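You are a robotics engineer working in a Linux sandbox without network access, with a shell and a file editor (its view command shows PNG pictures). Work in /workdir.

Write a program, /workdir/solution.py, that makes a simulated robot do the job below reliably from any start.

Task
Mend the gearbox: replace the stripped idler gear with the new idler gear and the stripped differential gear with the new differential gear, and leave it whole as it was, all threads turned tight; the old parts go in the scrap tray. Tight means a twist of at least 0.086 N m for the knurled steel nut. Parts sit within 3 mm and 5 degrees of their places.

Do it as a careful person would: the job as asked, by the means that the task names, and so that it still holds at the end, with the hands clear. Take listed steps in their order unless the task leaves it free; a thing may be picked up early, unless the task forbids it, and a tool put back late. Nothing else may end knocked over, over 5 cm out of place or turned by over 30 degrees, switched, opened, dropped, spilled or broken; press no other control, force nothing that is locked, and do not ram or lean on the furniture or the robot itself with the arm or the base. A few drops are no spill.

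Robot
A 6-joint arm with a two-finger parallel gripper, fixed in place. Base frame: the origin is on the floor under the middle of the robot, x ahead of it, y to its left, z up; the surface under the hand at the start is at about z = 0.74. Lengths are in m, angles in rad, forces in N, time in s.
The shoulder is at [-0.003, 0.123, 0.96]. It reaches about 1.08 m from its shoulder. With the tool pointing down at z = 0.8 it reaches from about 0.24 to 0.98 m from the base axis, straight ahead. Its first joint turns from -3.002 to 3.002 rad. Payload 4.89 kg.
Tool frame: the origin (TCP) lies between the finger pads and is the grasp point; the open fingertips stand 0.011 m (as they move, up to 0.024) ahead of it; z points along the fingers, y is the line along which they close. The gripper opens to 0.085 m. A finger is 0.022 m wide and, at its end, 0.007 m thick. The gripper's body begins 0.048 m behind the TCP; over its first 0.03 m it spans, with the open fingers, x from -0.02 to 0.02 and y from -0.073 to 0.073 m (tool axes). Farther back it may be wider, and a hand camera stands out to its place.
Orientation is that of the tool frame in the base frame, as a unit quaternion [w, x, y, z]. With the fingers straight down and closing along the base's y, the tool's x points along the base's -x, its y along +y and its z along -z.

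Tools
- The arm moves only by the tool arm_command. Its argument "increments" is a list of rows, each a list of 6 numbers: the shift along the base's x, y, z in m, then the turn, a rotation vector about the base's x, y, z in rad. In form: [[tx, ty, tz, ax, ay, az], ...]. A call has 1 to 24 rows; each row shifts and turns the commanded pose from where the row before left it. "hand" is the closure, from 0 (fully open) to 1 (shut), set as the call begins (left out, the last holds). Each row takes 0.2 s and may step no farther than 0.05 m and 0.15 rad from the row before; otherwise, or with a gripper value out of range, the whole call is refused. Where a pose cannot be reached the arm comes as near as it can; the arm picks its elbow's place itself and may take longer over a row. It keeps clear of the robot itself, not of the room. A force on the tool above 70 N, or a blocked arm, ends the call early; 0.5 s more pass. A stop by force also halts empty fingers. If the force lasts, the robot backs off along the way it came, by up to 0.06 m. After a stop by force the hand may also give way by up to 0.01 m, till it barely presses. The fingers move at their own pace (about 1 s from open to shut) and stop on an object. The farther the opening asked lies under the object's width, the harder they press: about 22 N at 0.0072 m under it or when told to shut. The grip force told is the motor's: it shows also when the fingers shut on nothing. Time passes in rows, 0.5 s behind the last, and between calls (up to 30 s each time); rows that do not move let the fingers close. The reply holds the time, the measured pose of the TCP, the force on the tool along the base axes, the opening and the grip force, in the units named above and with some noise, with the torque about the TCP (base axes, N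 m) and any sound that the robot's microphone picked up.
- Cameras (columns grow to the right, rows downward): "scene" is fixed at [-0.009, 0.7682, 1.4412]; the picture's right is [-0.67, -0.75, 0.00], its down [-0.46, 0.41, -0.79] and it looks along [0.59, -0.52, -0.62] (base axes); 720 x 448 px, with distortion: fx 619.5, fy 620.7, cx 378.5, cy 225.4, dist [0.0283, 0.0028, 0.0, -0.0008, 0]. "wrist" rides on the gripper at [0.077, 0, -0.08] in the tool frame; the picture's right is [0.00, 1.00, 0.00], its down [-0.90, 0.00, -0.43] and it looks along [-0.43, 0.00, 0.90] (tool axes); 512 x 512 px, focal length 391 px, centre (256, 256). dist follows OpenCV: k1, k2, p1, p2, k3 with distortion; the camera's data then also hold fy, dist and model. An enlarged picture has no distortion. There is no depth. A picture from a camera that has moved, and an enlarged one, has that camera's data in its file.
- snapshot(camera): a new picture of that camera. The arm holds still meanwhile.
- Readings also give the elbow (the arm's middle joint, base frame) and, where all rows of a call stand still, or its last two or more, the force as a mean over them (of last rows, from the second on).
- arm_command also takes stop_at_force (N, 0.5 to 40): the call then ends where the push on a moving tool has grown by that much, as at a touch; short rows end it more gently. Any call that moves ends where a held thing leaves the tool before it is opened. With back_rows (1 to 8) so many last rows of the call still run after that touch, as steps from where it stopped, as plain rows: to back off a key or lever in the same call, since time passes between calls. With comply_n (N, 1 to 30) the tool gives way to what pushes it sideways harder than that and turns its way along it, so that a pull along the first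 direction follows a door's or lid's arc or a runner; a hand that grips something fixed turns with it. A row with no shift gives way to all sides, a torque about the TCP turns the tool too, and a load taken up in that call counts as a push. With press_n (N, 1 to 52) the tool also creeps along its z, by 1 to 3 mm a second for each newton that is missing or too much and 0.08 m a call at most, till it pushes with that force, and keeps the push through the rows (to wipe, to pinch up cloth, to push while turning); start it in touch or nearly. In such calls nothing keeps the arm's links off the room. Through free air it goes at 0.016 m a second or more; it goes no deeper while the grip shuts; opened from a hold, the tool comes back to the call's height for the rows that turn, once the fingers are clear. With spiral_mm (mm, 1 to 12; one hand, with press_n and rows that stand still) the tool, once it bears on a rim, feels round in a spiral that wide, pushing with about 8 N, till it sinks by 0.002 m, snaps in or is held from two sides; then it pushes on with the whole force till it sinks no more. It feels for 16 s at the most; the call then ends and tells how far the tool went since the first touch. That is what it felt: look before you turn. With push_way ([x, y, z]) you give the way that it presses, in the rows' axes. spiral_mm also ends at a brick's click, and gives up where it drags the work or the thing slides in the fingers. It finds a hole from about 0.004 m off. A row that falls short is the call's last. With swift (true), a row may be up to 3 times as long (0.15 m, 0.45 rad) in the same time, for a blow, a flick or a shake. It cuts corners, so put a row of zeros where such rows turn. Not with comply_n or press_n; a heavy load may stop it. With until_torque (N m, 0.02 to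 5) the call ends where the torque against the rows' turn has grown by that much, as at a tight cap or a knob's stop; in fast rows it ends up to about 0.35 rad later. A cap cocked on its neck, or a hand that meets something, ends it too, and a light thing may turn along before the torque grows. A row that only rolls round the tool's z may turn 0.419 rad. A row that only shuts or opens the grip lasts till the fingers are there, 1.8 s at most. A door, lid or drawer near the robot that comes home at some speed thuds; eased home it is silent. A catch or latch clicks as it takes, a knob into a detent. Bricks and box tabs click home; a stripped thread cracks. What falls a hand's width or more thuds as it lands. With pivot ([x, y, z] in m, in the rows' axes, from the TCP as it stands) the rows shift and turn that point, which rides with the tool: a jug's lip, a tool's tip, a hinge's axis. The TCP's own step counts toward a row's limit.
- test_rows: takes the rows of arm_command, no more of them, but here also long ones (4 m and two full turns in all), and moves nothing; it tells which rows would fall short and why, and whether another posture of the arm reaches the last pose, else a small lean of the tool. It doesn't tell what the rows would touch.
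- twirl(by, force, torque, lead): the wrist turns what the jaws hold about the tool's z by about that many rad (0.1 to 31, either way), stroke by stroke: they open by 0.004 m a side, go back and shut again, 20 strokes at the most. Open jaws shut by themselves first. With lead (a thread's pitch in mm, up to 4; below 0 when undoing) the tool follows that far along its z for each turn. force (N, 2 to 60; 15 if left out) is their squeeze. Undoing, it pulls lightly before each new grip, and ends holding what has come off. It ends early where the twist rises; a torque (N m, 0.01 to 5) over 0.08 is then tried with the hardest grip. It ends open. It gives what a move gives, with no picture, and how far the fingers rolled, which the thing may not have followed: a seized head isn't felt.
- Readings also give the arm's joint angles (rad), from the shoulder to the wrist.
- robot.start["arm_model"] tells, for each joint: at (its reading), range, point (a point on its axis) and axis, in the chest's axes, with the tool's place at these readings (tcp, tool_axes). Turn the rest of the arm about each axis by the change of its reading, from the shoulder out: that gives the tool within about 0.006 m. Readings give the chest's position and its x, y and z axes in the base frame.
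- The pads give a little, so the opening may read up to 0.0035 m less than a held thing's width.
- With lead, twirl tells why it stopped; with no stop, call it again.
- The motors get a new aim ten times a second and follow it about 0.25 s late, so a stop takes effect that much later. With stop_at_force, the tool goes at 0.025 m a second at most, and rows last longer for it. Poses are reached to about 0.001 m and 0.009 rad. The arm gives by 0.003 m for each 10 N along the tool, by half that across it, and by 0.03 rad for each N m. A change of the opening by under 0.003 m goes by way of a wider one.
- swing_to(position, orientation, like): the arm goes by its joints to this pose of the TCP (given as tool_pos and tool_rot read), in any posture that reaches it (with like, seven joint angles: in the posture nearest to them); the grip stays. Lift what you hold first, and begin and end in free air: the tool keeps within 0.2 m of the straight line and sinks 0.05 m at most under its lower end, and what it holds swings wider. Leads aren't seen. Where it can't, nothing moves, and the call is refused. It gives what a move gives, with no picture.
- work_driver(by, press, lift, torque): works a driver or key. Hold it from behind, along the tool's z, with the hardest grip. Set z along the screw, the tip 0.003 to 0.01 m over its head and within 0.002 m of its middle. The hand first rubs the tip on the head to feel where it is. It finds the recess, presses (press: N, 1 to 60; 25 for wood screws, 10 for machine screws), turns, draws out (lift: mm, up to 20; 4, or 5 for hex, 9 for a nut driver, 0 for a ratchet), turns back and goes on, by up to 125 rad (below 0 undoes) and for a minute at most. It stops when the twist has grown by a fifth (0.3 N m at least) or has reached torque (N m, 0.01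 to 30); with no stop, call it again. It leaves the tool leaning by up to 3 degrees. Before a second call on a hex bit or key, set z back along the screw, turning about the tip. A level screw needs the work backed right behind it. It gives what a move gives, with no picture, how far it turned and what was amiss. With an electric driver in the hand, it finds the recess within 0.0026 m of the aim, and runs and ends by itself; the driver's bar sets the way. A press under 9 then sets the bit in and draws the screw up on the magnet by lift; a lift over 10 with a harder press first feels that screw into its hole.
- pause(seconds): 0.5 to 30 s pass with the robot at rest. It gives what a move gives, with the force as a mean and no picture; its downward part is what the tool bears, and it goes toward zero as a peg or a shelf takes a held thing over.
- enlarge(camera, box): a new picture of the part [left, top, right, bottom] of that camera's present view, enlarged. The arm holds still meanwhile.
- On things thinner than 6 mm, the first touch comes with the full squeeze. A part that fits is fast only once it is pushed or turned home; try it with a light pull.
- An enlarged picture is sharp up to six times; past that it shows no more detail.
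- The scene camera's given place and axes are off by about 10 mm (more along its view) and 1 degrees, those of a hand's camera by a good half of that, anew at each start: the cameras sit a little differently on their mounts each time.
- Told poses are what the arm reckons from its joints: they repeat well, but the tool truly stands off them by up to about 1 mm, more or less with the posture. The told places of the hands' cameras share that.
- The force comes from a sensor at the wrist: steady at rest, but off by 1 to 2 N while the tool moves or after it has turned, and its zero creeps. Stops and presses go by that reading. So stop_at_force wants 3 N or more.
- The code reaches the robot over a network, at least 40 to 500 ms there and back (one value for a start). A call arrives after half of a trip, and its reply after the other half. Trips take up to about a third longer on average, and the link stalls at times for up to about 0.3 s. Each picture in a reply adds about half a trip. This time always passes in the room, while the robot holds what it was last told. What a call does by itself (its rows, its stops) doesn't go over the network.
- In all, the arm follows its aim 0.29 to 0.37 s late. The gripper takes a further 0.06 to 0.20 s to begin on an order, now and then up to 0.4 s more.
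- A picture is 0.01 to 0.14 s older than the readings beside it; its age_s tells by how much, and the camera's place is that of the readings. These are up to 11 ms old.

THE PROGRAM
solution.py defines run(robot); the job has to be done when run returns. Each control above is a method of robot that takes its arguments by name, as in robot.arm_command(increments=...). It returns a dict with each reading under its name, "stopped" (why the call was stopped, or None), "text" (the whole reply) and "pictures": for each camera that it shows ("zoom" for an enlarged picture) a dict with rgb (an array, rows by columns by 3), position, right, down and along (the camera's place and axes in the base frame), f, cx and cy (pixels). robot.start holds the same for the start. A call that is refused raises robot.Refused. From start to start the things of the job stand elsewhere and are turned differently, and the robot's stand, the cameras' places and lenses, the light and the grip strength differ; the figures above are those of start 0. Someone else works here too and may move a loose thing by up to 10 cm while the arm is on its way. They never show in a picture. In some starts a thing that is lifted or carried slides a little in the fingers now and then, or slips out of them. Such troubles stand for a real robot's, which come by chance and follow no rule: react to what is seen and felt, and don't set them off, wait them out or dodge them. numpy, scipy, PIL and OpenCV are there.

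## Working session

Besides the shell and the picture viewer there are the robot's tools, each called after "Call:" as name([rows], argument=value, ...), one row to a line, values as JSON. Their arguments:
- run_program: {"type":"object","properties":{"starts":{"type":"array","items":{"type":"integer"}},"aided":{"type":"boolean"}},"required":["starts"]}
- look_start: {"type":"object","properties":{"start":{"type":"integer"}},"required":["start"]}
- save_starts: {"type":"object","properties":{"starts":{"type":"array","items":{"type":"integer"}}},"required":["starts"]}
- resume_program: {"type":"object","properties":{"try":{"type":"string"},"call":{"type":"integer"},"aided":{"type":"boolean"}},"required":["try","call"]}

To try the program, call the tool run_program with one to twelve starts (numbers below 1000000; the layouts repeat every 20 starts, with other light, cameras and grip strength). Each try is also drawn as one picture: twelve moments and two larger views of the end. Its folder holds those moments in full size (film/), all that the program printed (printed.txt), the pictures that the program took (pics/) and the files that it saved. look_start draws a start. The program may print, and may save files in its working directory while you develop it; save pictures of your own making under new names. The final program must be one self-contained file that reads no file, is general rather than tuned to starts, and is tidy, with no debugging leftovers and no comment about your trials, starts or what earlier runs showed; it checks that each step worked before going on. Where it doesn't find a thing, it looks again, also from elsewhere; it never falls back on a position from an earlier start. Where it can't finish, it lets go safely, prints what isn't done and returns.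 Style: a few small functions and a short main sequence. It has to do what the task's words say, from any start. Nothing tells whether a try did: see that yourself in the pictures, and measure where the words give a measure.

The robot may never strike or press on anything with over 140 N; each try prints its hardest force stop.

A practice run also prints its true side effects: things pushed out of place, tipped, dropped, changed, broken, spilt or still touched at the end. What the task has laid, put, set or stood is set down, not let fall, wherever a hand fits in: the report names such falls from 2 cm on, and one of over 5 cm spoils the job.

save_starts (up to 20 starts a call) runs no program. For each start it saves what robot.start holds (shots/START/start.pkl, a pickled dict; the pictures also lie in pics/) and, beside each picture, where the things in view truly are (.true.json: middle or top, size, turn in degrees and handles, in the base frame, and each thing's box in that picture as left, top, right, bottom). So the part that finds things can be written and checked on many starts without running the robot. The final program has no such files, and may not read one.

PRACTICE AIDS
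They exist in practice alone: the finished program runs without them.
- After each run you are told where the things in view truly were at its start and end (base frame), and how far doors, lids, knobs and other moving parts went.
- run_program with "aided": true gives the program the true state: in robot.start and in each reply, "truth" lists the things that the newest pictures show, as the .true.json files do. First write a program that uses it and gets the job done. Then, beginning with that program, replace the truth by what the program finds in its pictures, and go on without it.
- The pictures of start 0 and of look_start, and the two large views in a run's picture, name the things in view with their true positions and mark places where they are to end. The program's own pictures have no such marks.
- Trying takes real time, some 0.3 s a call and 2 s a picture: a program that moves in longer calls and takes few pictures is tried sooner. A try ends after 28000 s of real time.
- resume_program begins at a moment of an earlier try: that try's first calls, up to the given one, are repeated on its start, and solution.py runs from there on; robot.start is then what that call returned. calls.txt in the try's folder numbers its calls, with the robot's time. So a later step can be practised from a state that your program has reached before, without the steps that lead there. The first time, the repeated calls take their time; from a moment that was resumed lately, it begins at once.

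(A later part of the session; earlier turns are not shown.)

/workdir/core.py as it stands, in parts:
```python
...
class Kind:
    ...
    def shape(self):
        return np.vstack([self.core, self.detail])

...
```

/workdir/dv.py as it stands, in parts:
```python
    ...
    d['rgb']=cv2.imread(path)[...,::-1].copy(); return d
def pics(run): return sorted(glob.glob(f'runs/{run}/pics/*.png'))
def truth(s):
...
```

```bash
cd /workdir && ls runs/035_start61/pics | head -8; ls runs/035_start61/pics | wc -l; grep -n "snapshot\|twirl" runs/035_start61/calls.txt | awk '{print $1,$2,$4}' | tr '\n' ';' ; echo; echo; grep -n "snapshot\|twirl" runs/035_start58/calls.txt | awk '{print $1,$2,$4}' | tr '\n' ';'; echo; echo; grep -n "snapshot\|twirl" runs/035_start66/calls.txt | awk '{print $1,$2,$4}' | tr '\n' ';'; echo; cat src/d_arm.py | sed -n 1,220p
```

```text
000_scene.json
000_scene.png
000_wrist.json
000_wrist.png
001_scene.json
001_scene.png
003_wrist.json
003_wrist.png
336
1:1 0.1 snapshot;3:3 2.8 snapshot;6:6 5.1 snapshot;9:9 7.6 snapshot;12:12 11.4 snapshot;15:15 15.2 snapshot;18:18 19.0 snapshot;24:24 37.7 snapshot;27:27 40.9 snapshot;36:36 50.6 snapshot;44:44 60.0 snapshot;87:87 167.5 snapshot;112:112 206.3 snapshot;153:153 313.2 snapshot;230:230 476.0 snapshot;255:255 518.7 snapshot;264:264 528.0 snapshot;282:282 558.0 snapshot;290:290 567.2 snapshot;299:299 576.7 snapshot;317:317 606.3 snapshot;325:325 615.5 snapshot;351:351 655.1 snapshot;359:359 664.3 snapshot;384:384 702.9 snapshot;392:392 712.0 snapshot;421:421 762.1 snapshot;429:429 772.4 snapshot;444:444 794.6 snapshot;458:458 817.1 snapshot;473:473 842.4 snapshot;489:489 863.6 snapshot;504:504 885.4 snapshot;530:530 921.8 snapshot;595:595 1073.6 twirl;597:597 1087.9 twirl;600:600 1092.9 snapshot;608:608 1102.2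 snapshot;635:635 1139.2 snapshot;664:664 1235.8 twirl;666:666 1251.2 twirl;669:669 1256.3 snapshot;677:677 1265.7 snapshot;704:704 1305.0 snapshot;712:712 1314.1 snapshot;724:724 1326.8 snapshot;749:749 1353.8 snapshot;758:758 1363.9 snapshot;791:791 1401.4 snapshot;821:821 1433.6 snapshot;824:824 1437.3 snapshot;827:827 1440.4 snapshot;836:836 1450.5 snapshot;845:845 1462.3 snapshot;854:854 1484.7 snapshot;883:883 1560.4 snapshot;908:908 1610.0 snapshot;935:935 1662.7 snapshot;964:964 1758.0 twirl;966:966 1772.3 twirl;969:969 1777.4 snapshot;

1:1 0.2 snapshot;3:3 2.9 snapshot;6:6 5.4 snapshot;9:9 8.1 snapshot;12:12 12.2 snapshot;15:15 16.4 snapshot;18:18 20.5 snapshot;25:25 39.9 snapshot;28:28 43.3 snapshot;44:44 61.7 snapshot;54:54 73.3 snapshot;62:62 83.5 snapshot;105:105 194.4 snapshot;129:129 233.6 snapshot;171:171 345.1 snapshot;249:249 517.5 snapshot;274:274 562.4 snapshot;283:283 572.5 snapshot;301:301 604.3 snapshot;309:309 614.2 snapshot;318:318 624.6 snapshot;336:336 655.5 snapshot;344:344 665.3 snapshot;371:371 708.0 snapshot;379:379 717.8 snapshot;407:407 761.7 snapshot;415:415 771.5 snapshot;442:442 817.2 snapshot;450:450 827.7 snapshot;477:477 868.6 snapshot;536:536 1004.5 twirl;538:538 1021.2 twirl;540:540 1037.6 twirl;543:543 1042.5 snapshot;551:551 1052.6 snapshot;580:580 1096.4 snapshot;605:605 1173.6 twirl;607:607 1182.3 twirl;609:609 1191.0 twirl;611:611 1199.8 twirl;613:613 1208.6 twirl;615:615 1217.3 twirl;617:617 1226.1 twirl;619:619 1234.9 twirl;621:621 1243.7 twirl;623:623 1260.2 twirl;625:625 1276.3 twirl;628:628 1281.7 snapshot;636:636 1291.6 snapshot;662:662 1332.7 snapshot;670:670 1342.5 snapshot;700:700 1387.5 snapshot;727:727 1471.8 twirl;729:729 1480.6 twirl;731:731 1489.6 twirl;733:733 1505.4 twirl;735:735 1522.1 twirl;738:738 1527.2 snapshot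;

1:1 0.1 snapshot;3:3 2.6 snapshot;6:6 4.4 snapshot;9:9 6.4 snapshot;12:12 9.9 snapshot;15:15 13.4 snapshot;18:18 16.9 snapshot;24:24 34.7 snapshot;27:27 37.6 snapshot;36:36 46.3 snapshot;39:39 48.7 snapshot;42:42 51.7 snapshot;45:45 54.3 snapshot;53:53 63.0 snapshot;96:96 169.6 snapshot;120:120 205.0 snapshot;161:161 307.1 snapshot;242:242 465.2 snapshot;267:267 506.0 snapshot;276:276 514.6 snapshot;294:294 543.0 snapshot;302:302 551.2 snapshot;311:311 559.8 snapshot;329:329 588.0 snapshot;337:337 596.3 snapshot;364:364 634.5 snapshot;372:372 642.7 snapshot;388:388 668.9 snapshot;397:397 683.7 snapshot;422:422 730.7 snapshot;430:430 739.0 snapshot;456:456 779.5 snapshot;464:464 789.1 snapshot;488:488 821.5 snapshot;497:497 847.0 snapshot;525:525 915.2 snapshot;550:550 969.4 snapshot;579:579 1025.3 snapshot;644:644 1172.1 twirl;646:646 1189.0 twirl;649:649 1193.3 snapshot;657:657 1201.7 snapshot;684:684 1236.1 snapshot;713:713 1331.4 twirl;715:715 1347.9 twirl;718:718 1352.6 snapshot;726:726 1360.8 snapshot;752:752 1397.0 snapshot;760:760 1405.3 snapshot;786:786 1439.2 snapshot;815:815 1535.1 twirl;817:817 1550.1 twirl;820:820 1554.8 snapshot;

# ---------------------------------------------------------------- the arm

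OPEN, SHUT = .085, 0.
LEAD = .7 * MM  # a nut's rise for each turn
STILL = [0.] * 6
POSTURE = (.2, 0, 1.5, 1.7, np.pi / 2, 0)  # the joints after the first, with the elbow up and the hand hanging down
GAPS = np.array([0, 8.8, 17.2, 25.2, 34.4, 42.4, 51.2, 68.5, 85.3]) * MM
CLOSURES = [1, .9, .8, .7, .6, .5, .4, .2, 0]
TIPS = np.array([24.4, 24.5, 24.6, 24.3, 23.6, 22.7, 21.2, 17.3, 11.3]) * MM


def fingertips(gap):
    """How far the fingertips reach below the hand's origin."""
    return np.interp(gap, GAPS, TIPS)


def rows_along(path):
    turns = Rot.from_matrix(path[1:, :3, :3] @ path[:-1, :3, :3].transpose(0, 2, 1)).as_rotvec()
    return np.c_[np.diff(path[:, :3, 3], axis=0), turns]


class Arm:
    def __init__(self, robot):
        self.robot, self.reading = robot, robot.start
        self.aim = self.pose

    @property
    def pose(self):
        turn = Rot.from_quat(np.roll(self.reading["tool_rot"], -1)) * Rot.from_rotvec((0, np.pi, 0))
        return pose_of(self.reading["tool_pos"], turn.as_rotvec())

    @property
    def gap(self):
        return self.reading["finger_gap"]

    def middle_yaw(self, pose):
        """The hand's yaw at that place with the wrist in the middle of its range."""
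        return self.reading["joint angles"][0] + wrap(bearing(pose) - bearing(self.pose))

    def unwound(self, pose):
        return self.middle_yaw(pose) + wrap(yaw_of(pose) - self.middle_yaw(pose))

    def between(self, start, target, count):
        """Evenly spaced poses from the start to the target, both included."""
        ends = [np.r_[pose[:3, 3], Rot.from_matrix((pose @ upright(yaw=-yaw_of(pose)))[:3, :3]).as_rotvec(),
                      self.unwound(pose)] for pose in (start, target)]
        way = np.linspace(*ends, count + 1)
        return pose_of(way[:, :3], way[:, 3:6]) @ upright(yaw=way[:, 6])

    def reaches(self, *targets):
        """Whether the arm can go straight to each target in turn."""
        rows = np.vstack([rows_along(self.between(*leg, 6)) for leg in zip((self.aim,) + targets, targets)])
        return "fall short" not in self.robot.test_rows(increments=rows.tolist())["text"]

    def command(self, rows, gap=None, **options):
        """Run the rows; False if the call was stopped."""
        if gap is not None:
            options["hand"] = float(np.interp(gap, GAPS, CLOSURES))
        self.reading = self.robot.arm_command(increments=np.array(rows, float).tolist(), **options)
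        short = "out of reach" in self.reading["text"]
        if short:
            self.reading = self.robot.arm_command(increments=rows_along(self.between(self.pose, self.aim, 24)).tolist())
        if short or self.reading["stopped"]:
            self.aim = self.pose
        if short:
            raise Trouble("the arm does not reach that far")
        return not self.reading["stopped"]

    def move(self, target, gap=None, step=.04, **options):
        """Go straight to the target; False if something stopped the hand on the way."""
        shift, turn = 20 * norm(rows_along(self.between(self.aim, target, 20)).reshape(-1, 2, 3), axis=2).max(0)
        rows = np.vstack([rows_along(self.between(self.aim, target, 1 + int(max(shift / step, turn / .14)))), STILL])
        if not all(self.command(some, gap, **options) for some in np.array_split(rows, 1 + (len(rows) - 1) // 24)):
            return False
        self.aim = target
        return True

    def go(self, target, gap=None, **options):
        if not self.move(target, gap, **options):
            raise Trouble(f"the hand was stopped: {self.reading['stopped']}")

    def line_up(self, target):
        """Come down to the target in two guarded legs, each of which makes good the error of the last."""
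        for height in (5 * MM, 0):
            self.aim = self.pose
            self.go(raised(target, height), step=5 * MM, stop_at_force=6)

    def feel(self, z, force=4):
        """Move slowly up or down to that height; True if the hand met something first."""
        return not self.move(at_height(self.aim, z), step=2 * MM, stop_at_force=force)

    def set_gap(self, gap):
        self.command([STILL], gap)

    def roll(self, yaw, gap, rise=0., step=.41, **options):
        """Set the fingers, then turn the wrist alone; False if the call was stopped."""
        turn = yaw - self.unwound(self.aim)
        count = 1 + int(abs(turn) / step)
        self.aim = raised(self.aim, rise) @ upright(yaw=turn)
        return self.command([STILL, [0, 0, rise, 0, 0, 0]] + [[0, 0, 0, 0, 0, turn / count]] * count, gap, **options)

    def twirl(self, yaw, torque):
        """From that yaw, give the nut between the fingers one tightening stroke; True if its twist rose so high."""
        self.roll(yaw, NUT.width + 7 * MM)
        self.reading = self.robot.twirl(by=.9, force=60, torque=torque, lead=LEAD / MM)
        self.aim = self.pose
        return "torque asked" in (self.reading["stopped"] or "")

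    def swing_to(self, target):
        """Go by the joints to an upright pose and have the elbow up there; False if there is no way."""
        turn = np.roll(Rot.from_euler("yz", (np.pi, yaw_of(target))).as_quat(), 1)
        try:
            self.reading = self.robot.swing_to(position=target[:3, 3].tolist(), orientation=turn.tolist(),
                                               like=[float(bearing(target)), *POSTURE])
        except self.robot.Refused:
            return False
        self.aim = self.pose
        return True

    def swing(self, target):
        """Swing to the target; failing that, go toward it high round the robot, from where the shoulder faces."""
        if not self.swing_to(target):
            angles = np.linspace(self.reading["joint angles"][0], bearing(target), 4, endpoint=False)
            for pose in [*upright(yaw=angles) @ upright((.45, 0, TABLE_Z + .5)), target]:
                self.swing_to(pose)
```

```bash
cd /workdir && cat > sheet.py <<'EOF'
import sys,cv2,numpy as np,glob,os
run,out=sys.argv[1],sys.argv[2]
lo,hi=int(sys.argv[3]),int(sys.argv[4])
calls=[int(l.split()[0]) for l in open(f'runs/{run}/calls.txt') if 'snapshot' in l]
ims=[]
for c in calls:
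    if not lo<=c<=hi: continue
    f=f'runs/{run}/pics/{c:03d}_wrist.png'
    if not os.path.exists(f): continue
    im=cv2.resize(cv2.imread(f),(300,300),interpolation=cv2.INTER_AREA)
    cv2.putText(im,str(c),(4,20),0,.7,(0,255,255),2)
    ims.append(im)
n=6
while len(ims)%n: ims.append(np.zeros((300,300,3),np.uint8))
cv2.imwrite(out,np.vstack([np.hstack(ims[i:i+n]) for i in range(0,len(ims),n)]))
print(len(ims))
EOF
ls runs/035_start61/pics | grep wrist.png | wc -l; ls runs/035_start61/pics | grep wrist.png | tr '\n' ' ' | cut -c1-1500; python sheet.py 035_start61 /tmp/s61.png 420 970; python sheet.py 035_start66 /tmp/s66.png 360 650
```

```text
55
000_wrist.png 003_wrist.png 006_wrist.png 010_wrist.png 014_wrist.png 017_wrist.png 021_wrist.png 029_wrist.png 033_wrist.png 043_wrist.png 053_wrist.png 1034_wrist.png 108_wrist.png 137_wrist.png 185_wrist.png 270_wrist.png 297_wrist.png 306_wrist.png 325_wrist.png 333_wrist.png 343_wrist.png 362_wrist.png 370_wrist.png 397_wrist.png 405_wrist.png 431_wrist.png 440_wrist.png 470_wrist.png 478_wrist.png 494_wrist.png 508_wrist.png 524_wrist.png 540_wrist.png 556_wrist.png 582_wrist.png 656_wrist.png 664_wrist.png 691_wrist.png 727_wrist.png 735_wrist.png 763_wrist.png 771_wrist.png 783_wrist.png 809_wrist.png 818_wrist.png 851_wrist.png 882_wrist.png 885_wrist.png 888_wrist.png 897_wrist.png 906_wrist.png 915_wrist.png 945_wrist.png 971_wrist.png 998_wrist.png 
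6Traceback (most recent call last):
  File "/workdir/sheet.py", line 15, in <module>
    cv2.imwrite(out,np.vstack([np.hstack(ims[i:i+n]) for i in range(0,len(ims),n)]))
                    ~~~~~~~~~^^^^^^^^^^^^^^^^^^^^^^^^^^^^^^^^^^^^^^^^^^^^^^^^^^^^^^
    return _nx.concatenate(arrs, 0, dtype=dtype, casting=casting)
           ~~~~~~~~~~~~~~~^^^^^^^^^^^^^^^^^^^^^^^^^^^^^^^^^^^^^^^
ValueError: need at least one array to concatenate
```

```bash
cd /workdir && cat > sheet.py <<'EOF'
import sys,cv2,numpy as np,glob,os
run,out=sys.argv[1],sys.argv[2]
lo,hi=int(sys.argv[3]),int(sys.argv[4])
fs=sorted(glob.glob(f'runs/{run}/pics/*_wrist.png'),key=lambda f:int(os.path.basename(f).split('_')[0]))
ims=[]
for f in fs:
    c=int(os.path.basename(f).split('_')[0])
    if not lo<=c<=hi: continue
    im=cv2.resize(cv2.imread(f),(300,300),interpolation=cv2.INTER_AREA)
    cv2.putText(im,str(c),(4,20),0,.7,(0,255,255),2)
    ims.append(im)
n=6
while len(ims)%n: ims.append(np.zeros((300,300,3),np.uint8))
cv2.imwrite(out,np.vstack([np.hstack(ims[i:i+n]) for i in range(0,len(ims),n)]))
print(len(ims))
EOF
python sheet.py 035_start61 /tmp/s61.png 470 1100; python sheet.py 035_start66 /tmp/s66.png 385 710
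```

```text
30
18
```

View /tmp/s61.png

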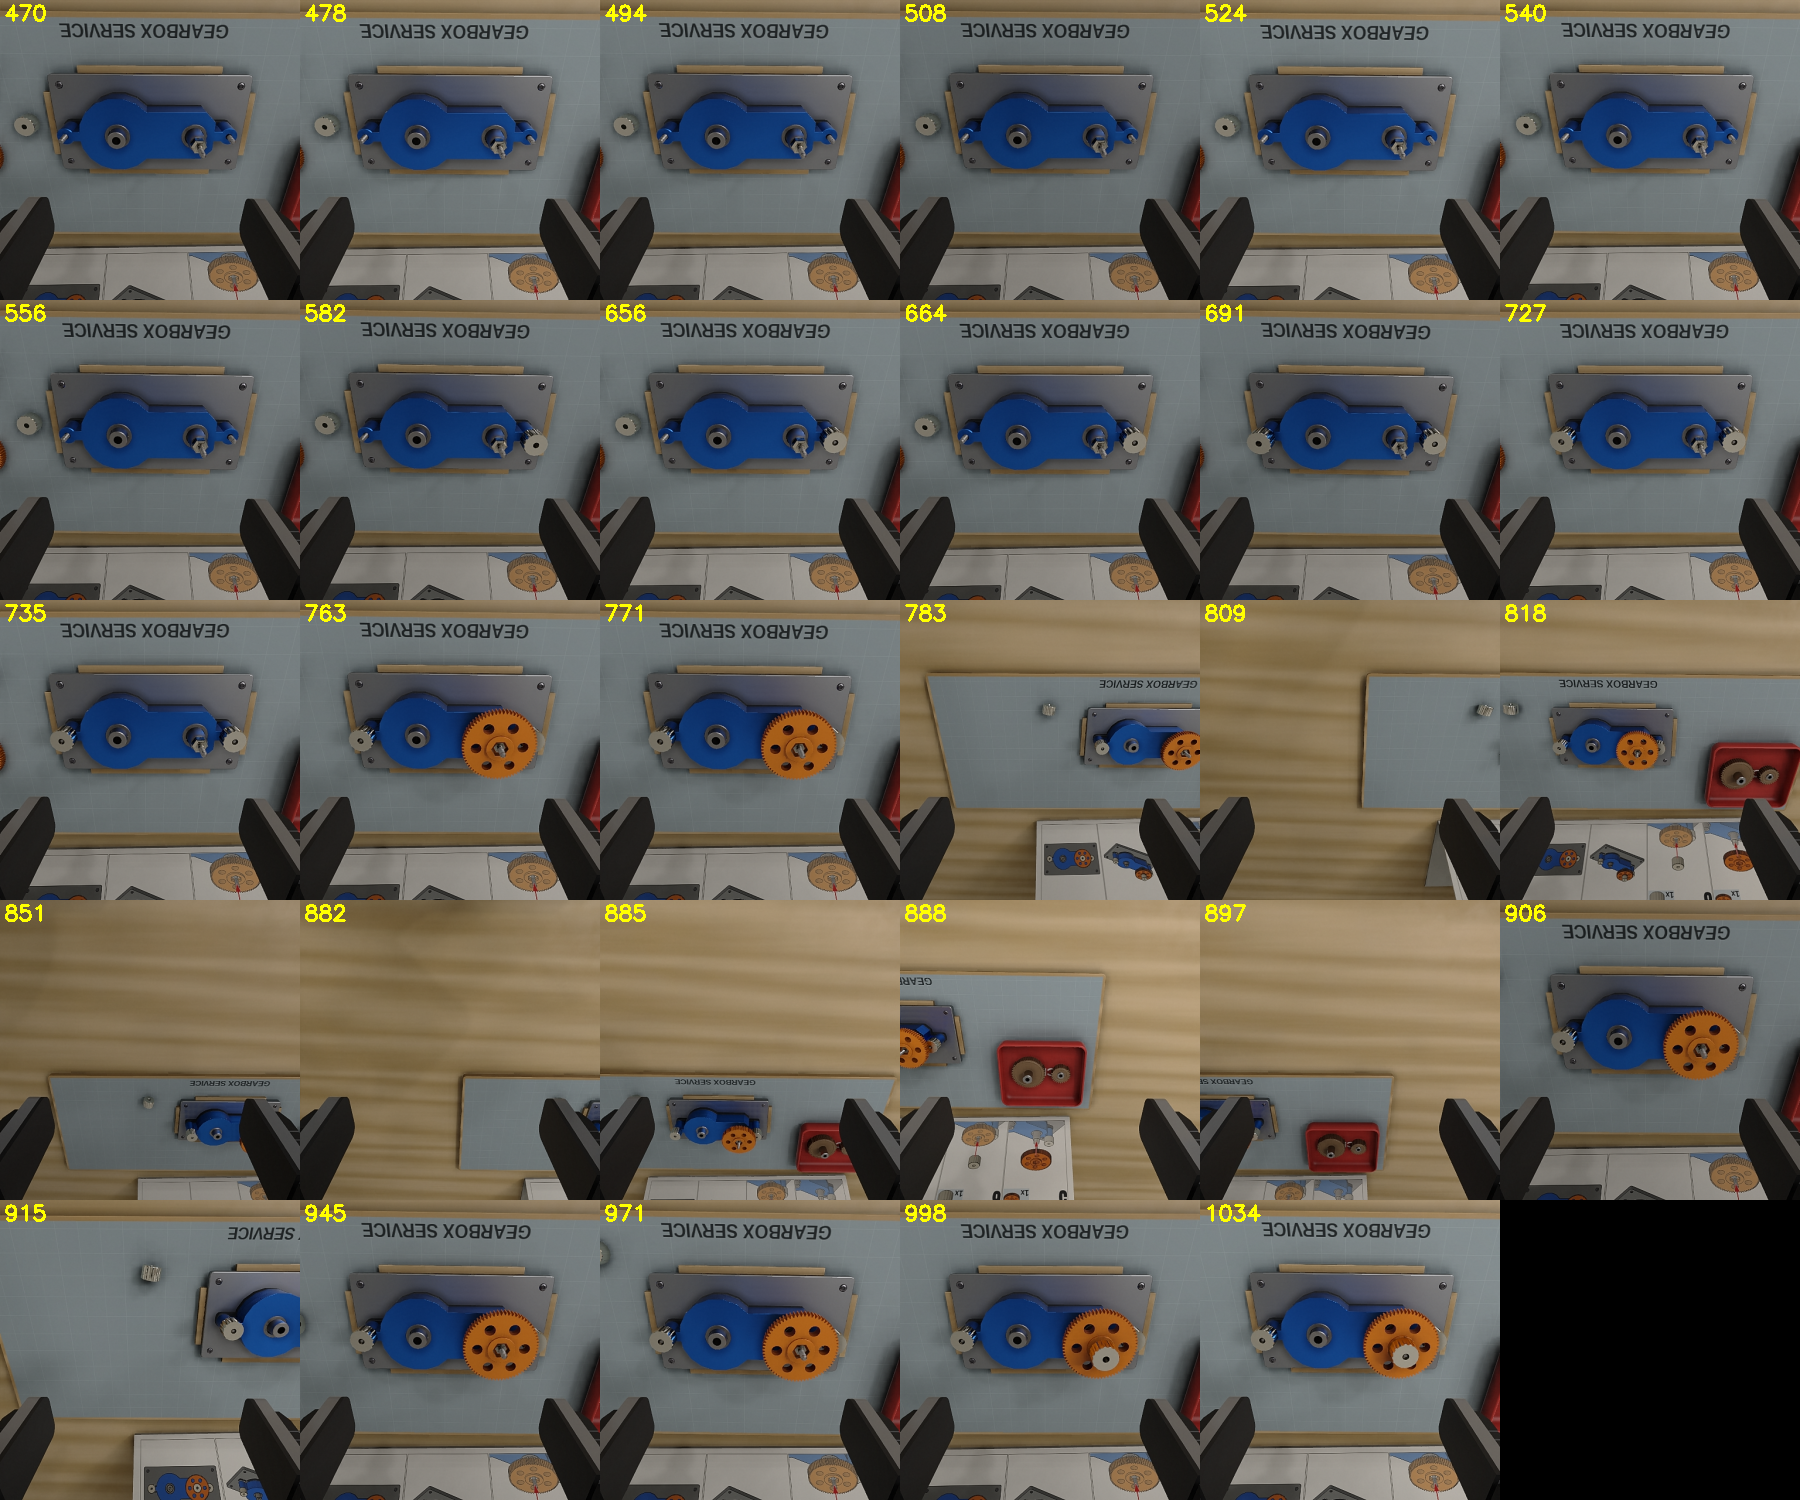

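View /tmp/s66.png

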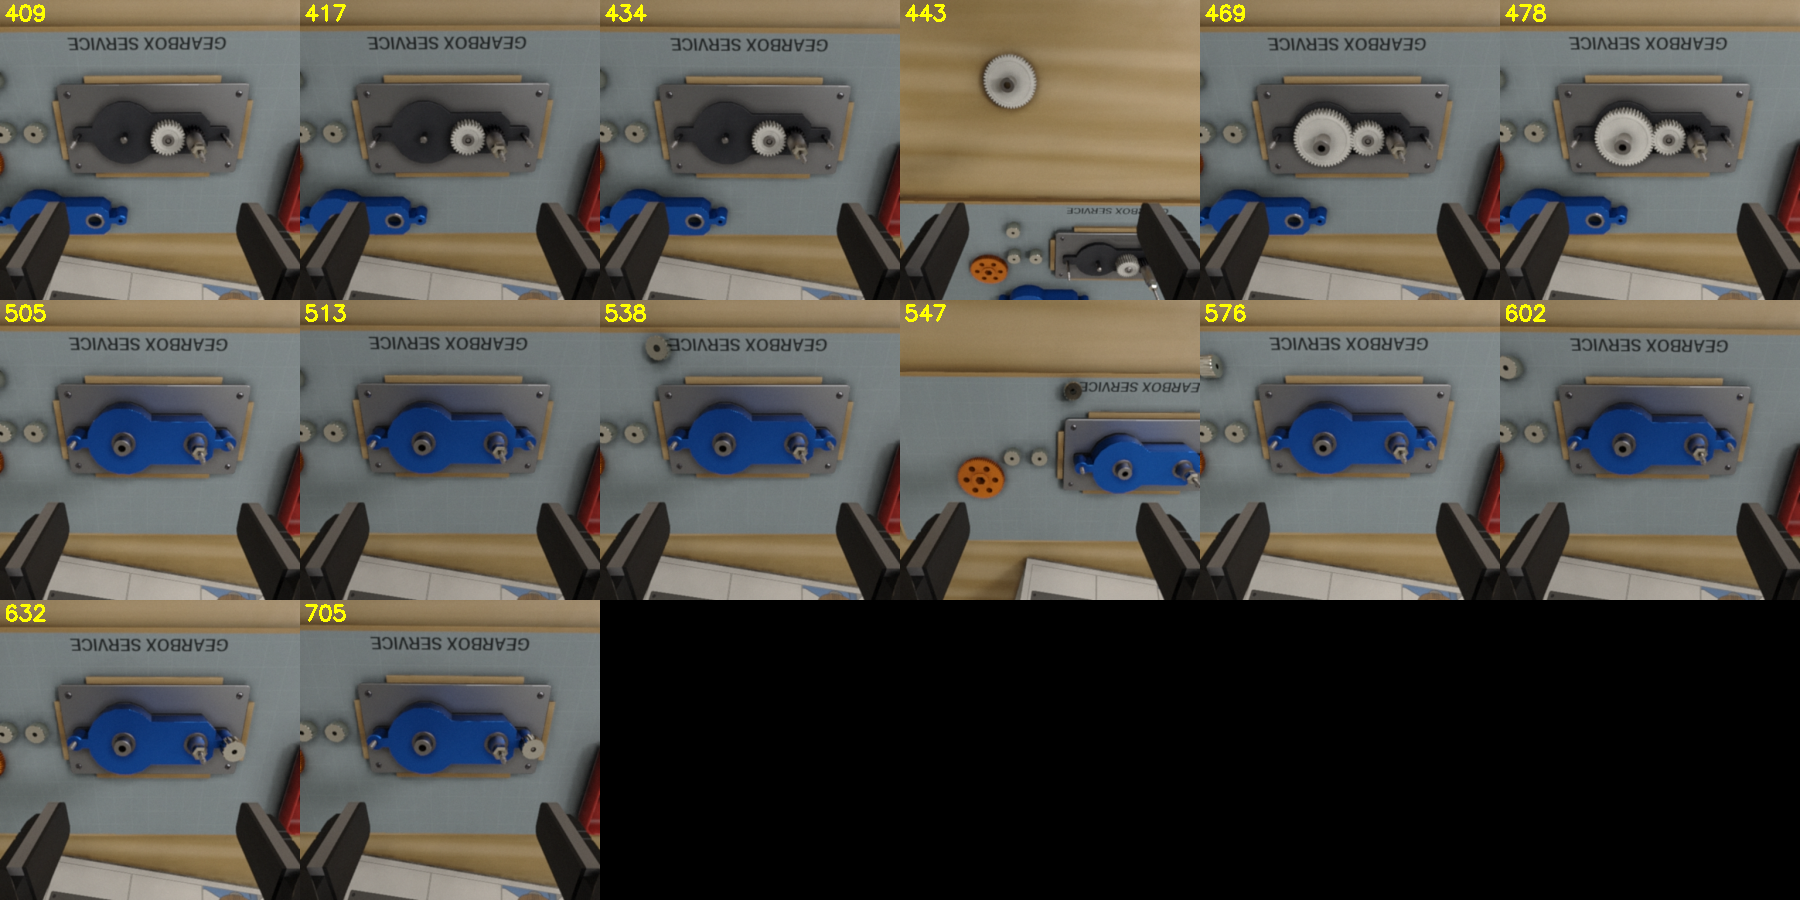

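```bash
cd /workdir && cat > sheet2.py <<'EOF'
import sys,cv2,numpy as np,glob,os
run,out=sys.argv[1],sys.argv[2]
lo,hi=int(sys.argv[3]),int(sys.argv[4])
fs=sorted(glob.glob(f'runs/{run}/pics/*.png'),key=lambda f:int(os.path.basename(f).split('_')[0]))
ims=[]
for f in fs:
    c=int(os.path.basename(f).split('_')[0])
    if not lo<=c<=hi or 'wrist.png' in f: continue
    im=cv2.imread(f); s=300/max(im.shape[:2])
    im=cv2.resize(im,None,fx=s,fy=s,interpolation=cv2.INTER_AREA)
    o=np.zeros((300,300,3),np.uint8); o[:im.shape[0],:im.shape[1]]=im[:300,:300]
    cv2.putText(o,str(c),(4,20),0,.7,(0,255,255),2)
    ims.append(o)
n=6
while len(ims)%n: ims.append(np.zeros((300,300,3),np.uint8))
cv2.imwrite(out,np.vstack([np.hstack(ims[i:i+n]) for i in range(0,len(ims),n)]))
print(len(ims))
EOF
python sheet2.py 035_start61 /tmp/z61.png 478 585; sed -n 429,530p runs/035_start61/calls.txt | awk '{printf "%s %s %s; ", $1,$2,$4}'; echo; cat src/e_bench.py
```

```text
18
429 772.4 snapshot; 430 772.8 test_rows; 431 774.8 arm_command; 432 775.9 arm_command; 433 776.1 enlarge; 434 776.4 test_rows; 435 779.5 arm_command; 436 779.7 enlarge; 437 780.7 test_rows; 438 783.1 arm_command; 439 784.9 arm_command; 440 786.1 arm_command; 441 787.3 arm_command; 442 791.0 arm_command; 443 794.4 arm_command; 444 794.6 snapshot; 445 795.0 test_rows; 446 797.0 arm_command; 447 797.1 enlarge; 448 797.4 test_rows; 449 800.6 arm_command; 450 800.8 enlarge; 451 801.9 test_rows; 452 805.8 arm_command; 453 807.6 arm_command; 454 809.0 arm_command; 455 810.1 arm_command; 456 813.9 arm_command; 457 816.9 arm_command; 458 817.1 snapshot; 459 817.5 test_rows; 460 819.4 arm_command; 461 819.6 enlarge; 462 819.9 test_rows; 463 823.0 arm_command; 464 823.2 enlarge; 465 824.4 test_rows; 466 829.4 arm_command; 467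 831.1 arm_command; 468 832.3 arm_command; 469 833.4 arm_command; 470 834.5 arm_command; 471 838.3 arm_command; 472 842.2 arm_command; 473 842.4 snapshot; 474 842.8 test_rows; 475 844.8 arm_command; 476 845.9 arm_command; 477 846.1 enlarge; 478 846.4 test_rows; 479 849.6 arm_command; 480 849.8 enlarge; 481 850.7 test_rows; 482 852.1 arm_command; 483 853.9 arm_command; 484 855.0 arm_command; 485 856.1 arm_command; 486 857.3 arm_command; 487 861.0 arm_command; 488 863.4 arm_command; 489 863.6 snapshot; 490 864.0 test_rows; 491 866.0 arm_command; 492 866.1 enlarge; 493 866.4 test_rows; 494 869.6 arm_command; 495 869.8 enlarge; 496 870.8 test_rows; 497 873.7 arm_command; 498 875.5 arm_command; 499 876.8 arm_command; 500 878.1 arm_command; 501 879.3 arm_command; 502 883.2 arm_command; 503 885.2 arm_command; 504 885.4 snapshot; 505 885.8 test_rows; 506 887.7 arm_command; 507 888.9 arm_command; 508 889.1 enlarge; 509 889.3 test_rows; 510 892.5 arm_command; 511 892.7 enlarge; 512 893.6 test_rows; 513 895.4 arm_command; 514 897.1 arm_command; 515 898.5 arm_command; 516 900.7 arm_command; 517 902.0 arm_command; 518 903.8 arm_command; 519 905.0 arm_command; 520 906.5 arm_command; 521 909.1 arm_command; 522 911.2 arm_command; 523 912.4 arm_command; 524 912.6 enlarge; 525 913.8 arm_command; 526 915.8 arm_command; 527 917.1 arm_command; 528 918.3 arm_command; 529 921.6 arm_command; 530 921.8 snapshot; 

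# ---------------------------------------------------------------- knowing where things are

SURVEY = [(x, y, 0) for x in (-.06, -.22) for y in (-.14, .05, -.33, .22)]  # in the case's frame


class Bench:
    """Looks for the things on the bench and keeps track of them."""

    def __init__(self, robot, parts):
        self.robot, self.arm, self.parts = robot, Arm(robot), parts
        self.lens = View(robot.start["pictures"]["wrist"])
        self.camera = inv(self.arm.pose) @ self.lens.told
        self.mount, self.grey = np.zeros(6), 0.
        self.case = self.tray = None
        self.held = self.load = None  # the part in the hand and its pose in the hand's frame

    @property
    def floor(self):
        return self.case[2, 3]

    def look(self, points=None):
        """A picture from the hand's camera, enlarged on the points if they are given."""
        if points is None:
            return View(self.robot.snapshot(camera="wrist")["pictures"]["wrist"], self.mount, self.grey)
        self.lens.told, size = self.arm.pose @ self.camera, len(self.lens.rgb)
        pixels = self.lens.project(points, self.mount)
        half = int(min(np.ptp(pixels, axis=0).max() / 2 + 36, size / 2))
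        middle = np.clip((pixels.min(0) + pixels.max(0)) / 2, half, size - half).astype(int)
        box = np.r_[middle - half, middle + half].tolist()
        return View(self.robot.enlarge(camera="wrist", box=box)["pictures"]["zoom"], self.mount, self.grey)

    def travel(self, target, gap=None):
        """Go to the target, or to as low above it as is safe, passing over all that stands in between."""
        points = np.vstack([HAND, grid(span(11 * MM, 11 * MM), span(.05, .025), [-TIPS.max()])])
        if self.held:
            points = np.vstack([points, carry(self.load, underside(self.held.kind))])
        path = self.arm.between(self.arm.aim, target, 20)
        points = carry(inv(self.case) @ path, points)
        tall = np.all(np.abs(points[..., :2]) < (.046, .09), -1)
        tall |= any(part.fallen or part.kind is not part.proper for part in self.parts if part is not self.held)
        lifts = np.maximum((np.where(tall, BOX_TOP + 8 * MM, 36 * MM) - points[..., 2]).max(-1), 0)
        stops = [0]
        while stops[-1] < 20:
            ahead = np.arange(1, 21 - stops[-1])
            stops.append(stops[-1] + ahead[((lifts[stops[-1] + ahead] - lifts[stops[-1]] - MM) / ahead).argmax()])
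        for index in stops[int(lifts[0] < MM):]:
            self.arm.go(raised(path[index], lifts[index]), gap if index else None, step=.03 if self.held else .045)

    def hover(self, spot, height):
        """Bring the open hand so high over a spot, leaning toward the case if need be; False if it is out of reach."""
        toward = np.cross((0, 0, 1), self.case[:3, 3] - spot[:3, 3])
        for lean in (0, .2, .4, .6):
            hand = pose_of(spot[:3, 3], lean * toward / (norm(toward) + MM)) @ upright((0, 0, height), yaw_of(spot))
            if self.arm.reaches(hand):
                self.travel(hand, OPEN)
                return True
        return False

    def ground(self, points, margin=0., but=None):
        """The height of what stands under each point, or within the margin of it."""
        heights = np.full(points.shape[:-1], self.floor - BOARD_THICK)
        for frame, blocks in ((self.case, CASE_BLOCKS), (self.tray, TRAY_BLOCKS * (self.tray is not None))):
            for x, y, half_x, half_y, top in np.multiply(blocks, MM):
                within = np.abs(carry(inv(frame), points)[..., :2] - (x, y)) < np.add((half_x, half_y), margin)
                heights[within.all(-1) & (heights < self.floor + top)] = self.floor + top
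        for part in self.others(but):
            for y, z, radius in np.multiply(part.kind.discs, MM):
                centre = carry(part.pose, (0, y, z))
                within = norm(points[..., :2] - centre[:2], axis=-1) < radius + margin
                heights[within & (heights < centre[2])] = centre[2]
        return heights

    def headroom(self, points, margin, but):
        """For each set of points, how high it is above all that stands under it."""
        return (points[..., 2] - self.ground(points, margin, but)).min(-1)

    def set_case(self, pose):
        self.case = pose
        for part in self.parts:
            if part.mounted:
                part.pose = pose @ part.seat

    def find_gearbox(self):
        """Find the whole gearbox, and learn from it how the hand's camera sits."""
        scene = View(self.robot.snapshot(camera="scene")["pictures"]["scene"])
        middle = upright(scene.aim_at(TABLE_Z))
        for guess in [*spot_gearbox(scene), *upright(yaw=[0, .4, -.4, .8, -.8]) @ middle]:
            reach = np.clip(norm(guess[:2, 3]) - .08, .4, .7)
            self.arm.swing(upright(yaw=bearing(guess)) @ upright((reach, 0, TABLE_Z + .34)))
            with suppress(Trouble):
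                if any(self.calibrate(pose) for pose in spot_gearbox(self.look())):
                    return
        raise Trouble("the gearbox was not found")

    def calibrate(self, guess):
        self.case, self.mount, views = guess, np.zeros(6), []
        for x, y, height, yaw in ((-.08, -.14, .25, 0), (-.06, .05, .25, 0), (0, 0, .15, -ACROSS), (0, 0, .15, 0),
                                  (0, 0, .15, ACROSS)):
            self.hover(guess @ upright((x, y, 0), yaw), height)
            views.append(self.look())
        pose, score = fit_mount(views, guess)
        if score < GOOD_FIT:
            return False
        self.arm.go(pose @ upright((0, 38 * MM, BOX_TOP + fingertips(SHUT) + .025), ACROSS), SHUT)
        felt = self.arm.feel(self.arm.aim[2, 3] - .05)
        rise = self.arm.pose[2, 3] - fingertips(SHUT) - BOX_TOP - pose[2, 3]
        self.arm.go(raised(self.arm.aim, .06))
        if not felt:
            return False
        self.mount = views[0].mount + np.r_[rise * views[0].told[2, :3], 0, 0, 0]
        self.set_case(raised(pose, rise))
        self.grey = np.median(views[0].tint(carry(pose, grid(span(.06, .01), span(.08, .01) - .19, [0]))))
        return True

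    def find_case(self):
        for place, yaw, reach, step in (((0, 0, .135), 0, 8 * MM, MM), ((0, 0, .135), ACROSS, 8 * MM, MM),
                                        ((-.06, 0, .25), 0, .12, 4 * MM)):
            self.travel(self.case @ upright(place, yaw), OPEN)
            views, near = [self.look()], span(reach, step)
            pose = search(views, np.vstack([CASE, STOPS])[::2], self.case, step, near, near,
                          rz=span(4 * reach, 10 * step))
            pose, score = refine(views, CASE, pose, (.003, .003, 0, 0, 0, .03), (step / MM, 1, .6, .4))
            if score > FAIR_FIT:
                return self.set_case(pose)
        raise Trouble("the case was not found")

    def survey(self, near, closely=False):
        """Pictures of the bench from above, beginning near that place; closely, the first are from three sides."""
        for turn in (0, 1.5, -1.5) if closely else ():
            if self.hover(upright((*near[:2, 3], self.floor), yaw_of(self.case) + turn), .16):
                yield self.look()
        spots = self.case @ upright(SURVEY)
        for spot in spots[np.argsort(norm(spots[:, :2, 3] - near[:2, 3], axis=1))]:
            if self.hover(spot, .25):
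                yield self.look()

    def find_tray(self):
        for view in self.survey(self.case @ upright((0, .2, 0)) if self.tray is None else self.tray):
            pose = spot_tray(view, self.floor)
            if pose is not None:
                self.tray = pose @ upright(yaw=np.pi * (np.cos(yaw_of(pose) - yaw_of(self.case)) < 0))
                return
        raise Trouble("the scrap tray was not found")

    def inspect(self, part, guess, turn=0.):
        """Look at a part closely from two sides; its pose is noted if it is really there."""
        views, yaws = [], yaw_of(self.case) + turn + np.array([-.7, .7])
        for yaw in sorted(yaws, key=lambda yaw: abs(wrap(yaw - yaw_of(self.arm.aim)))):
            if not self.hover(upright(guess[:3, 3], yaw), .125 if part.proper is COVER else .08):
                return False
            views.append(self.look(carry(guess, footprint(part.kind, 12 * MM * part.fallen))))
        expected = guess is part.pose and not part.fallen
        for score, kind, pose in fit_part(views, part, guess):
            if score > (FAIR_FIT if expected else GOOD_FIT) and not self.is_other_steel(part, kind, pose):
                if lean_of(pose) < (.17 if part.proper is NUT else .06):
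                    pose = upright(pose[:3, 3], yaw_of(pose))
                part.kind, part.pose, part.fallen = kind, pose, False
                return True
        return False

    def is_other_steel(self, part, kind, pose):
        """Whether what looks like this nut is another nut or a bearing: off its stud, and inside a known thing."""
        middle = carry(pose, [(0, 0, -kind.height / 2)])
        on_stud = norm(carry(inv(self.case @ part.seat), middle)[0, :2]) < 3 * MM
        return part.proper is NUT and not on_stud and self.headroom(middle, 0, part) < 0

    def others(self, part):
        return [other for other in self.parts if other is not part and other.pose is not None]

    def guesses(self, view, part):
        """Where a picture seems to show the part, the likeliest first; one that fell is likelier near its drop."""
        things = [carry(view.told @ inv(self.camera), FINGER * (1, side, 1)) for side in (-1, 1)]
        things += [carry(other.pose, ring(6, 0, ANY)[:, :3]) for other in self.others(part)]
        found = []
        for kind in part.kinds:
            for level in self.floor + np.arange(4 if part.fallen else 1) * .02:
                points = view.beside(things, floor_in_view(view, level + kind.height, max(kind.rough, 2 * MM)))
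                rise = self.ground(points, 12 * MM, part) - level
                poses, scores = spot_part(view, kind, part.tint, points[(rise > -15 * MM) & (rise < .1)])
                if part.fallen and part.pose is not None:
                    scores += .1 * np.exp(-norm(poses[:, :2, 3] - part.pose[:2, 3], axis=1) / .05)
                found.append((raised(poses, part.kind.height - kind.height), scores))
        return peaks(*map(np.concatenate, zip(*found)), .1 if part.proper is COVER else .25, .022, 4)

    def find(self, part):
        """Find a part where it was last seen, or else anywhere on the bench."""
        if part.pose is not None and self.inspect(part, part.pose):
            return
        for view in self.survey(self.case @ upright((0, -.14, 0)) if part.pose is None else part.pose, part.fallen):
            turn = yaw_of(self.arm.aim) - yaw_of(self.case)
            if any(self.inspect(part, guess, turn) for guess in self.guesses(view, part)):
                return
        part.fallen = True
        raise Trouble(f"the {part.name} was not found")
```

View /tmp/z61.png

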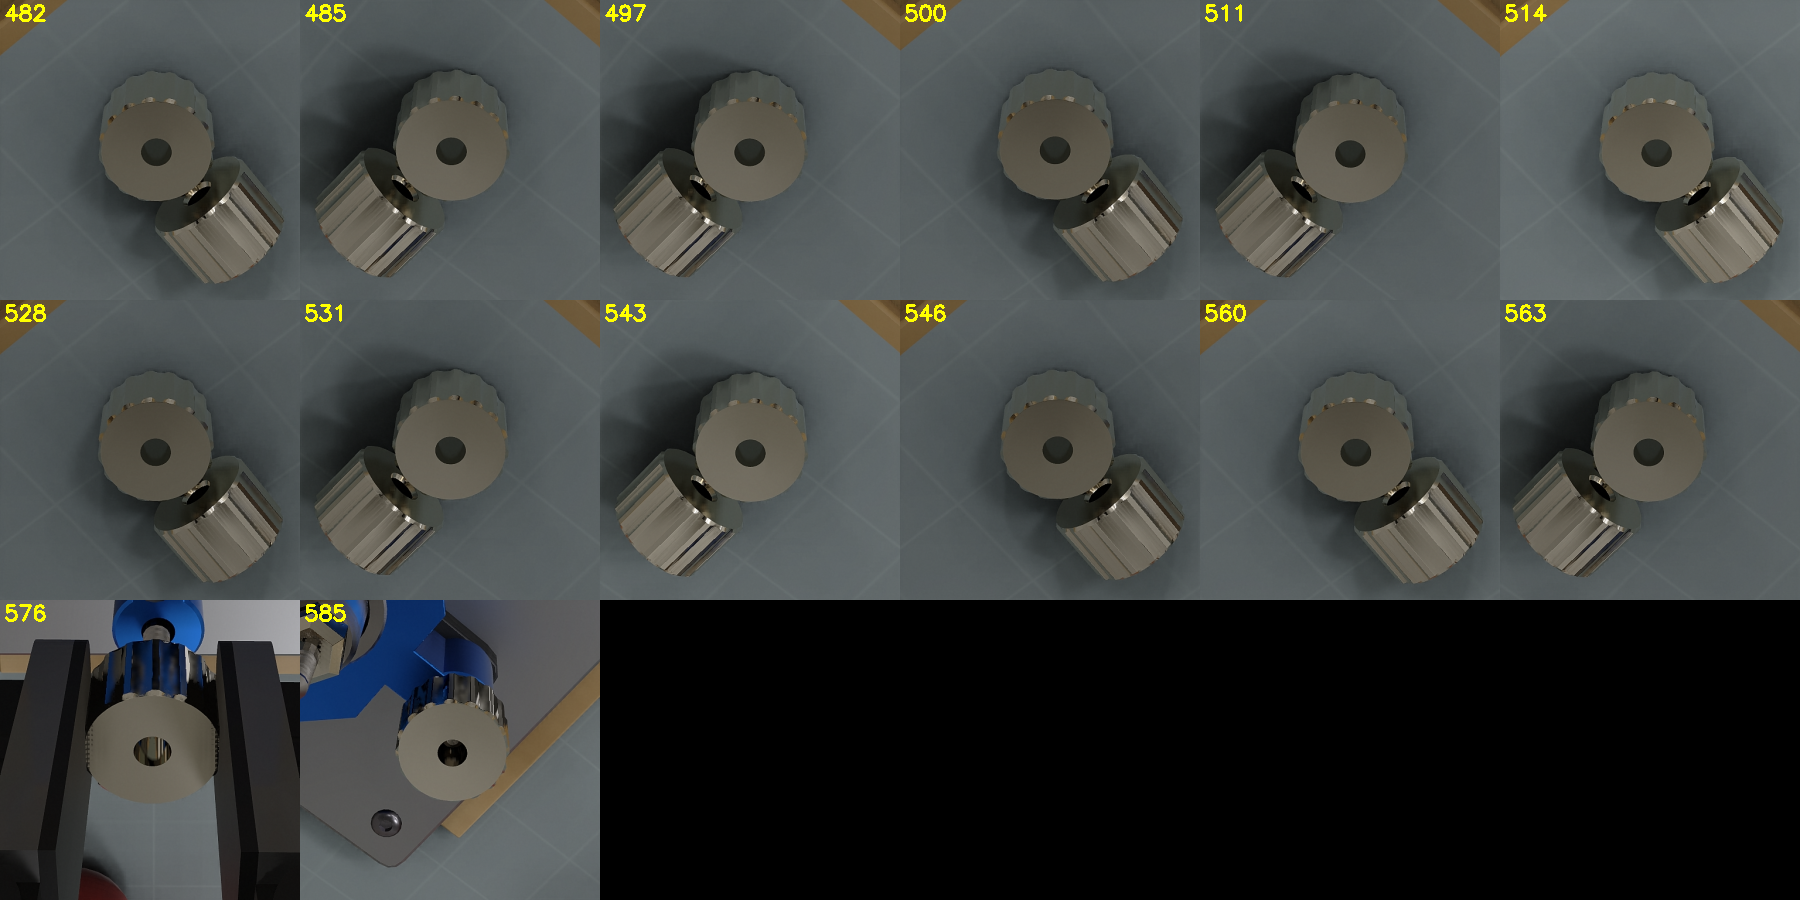

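```bash
cd /workdir && python sheet2.py 035_start61 /tmp/z61.png 54 300; python sheet.py 035_start61 /tmp/s61.png 50 440;  sed -n 44,256p runs/035_start61/calls.txt | awk '$4!="arm_command"{printf "%s %s %s; ", $1,$2,$4}'
```

```text
12
18
44 60.0 snapshot; 45 60.5 test_rows; 68 141.3 test_rows; 76 153.7 test_rows; 79 157.4 enlarge; 80 157.7 test_rows; 84 163.4 enlarge; 87 167.5 snapshot; 88 168.0 test_rows; 95 182.6 test_rows; 103 194.6 test_rows; 106 198.3 enlarge; 107 198.6 test_rows; 109 201.9 enlarge; 112 206.3 snapshot; 113 206.8 test_rows; 136 289.1 test_rows; 144 301.2 test_rows; 148 306.4 enlarge; 149 306.7 test_rows; 151 310.1 enlarge; 153 313.2 snapshot; 154 313.8 test_rows; 215 456.0 test_rows; 222 465.8 test_rows; 225 469.5 enlarge; 226 469.8 test_rows; 228 473.1 enlarge; 230 476.0 snapshot; 231 476.4 test_rows; 239 496.0 test_rows; 247 507.3 test_rows; 250 511.0 enlarge; 251 511.3 test_rows; 253 514.6 enlarge; 255 518.7 snapshot; 256 519.0 test_rows; 
```

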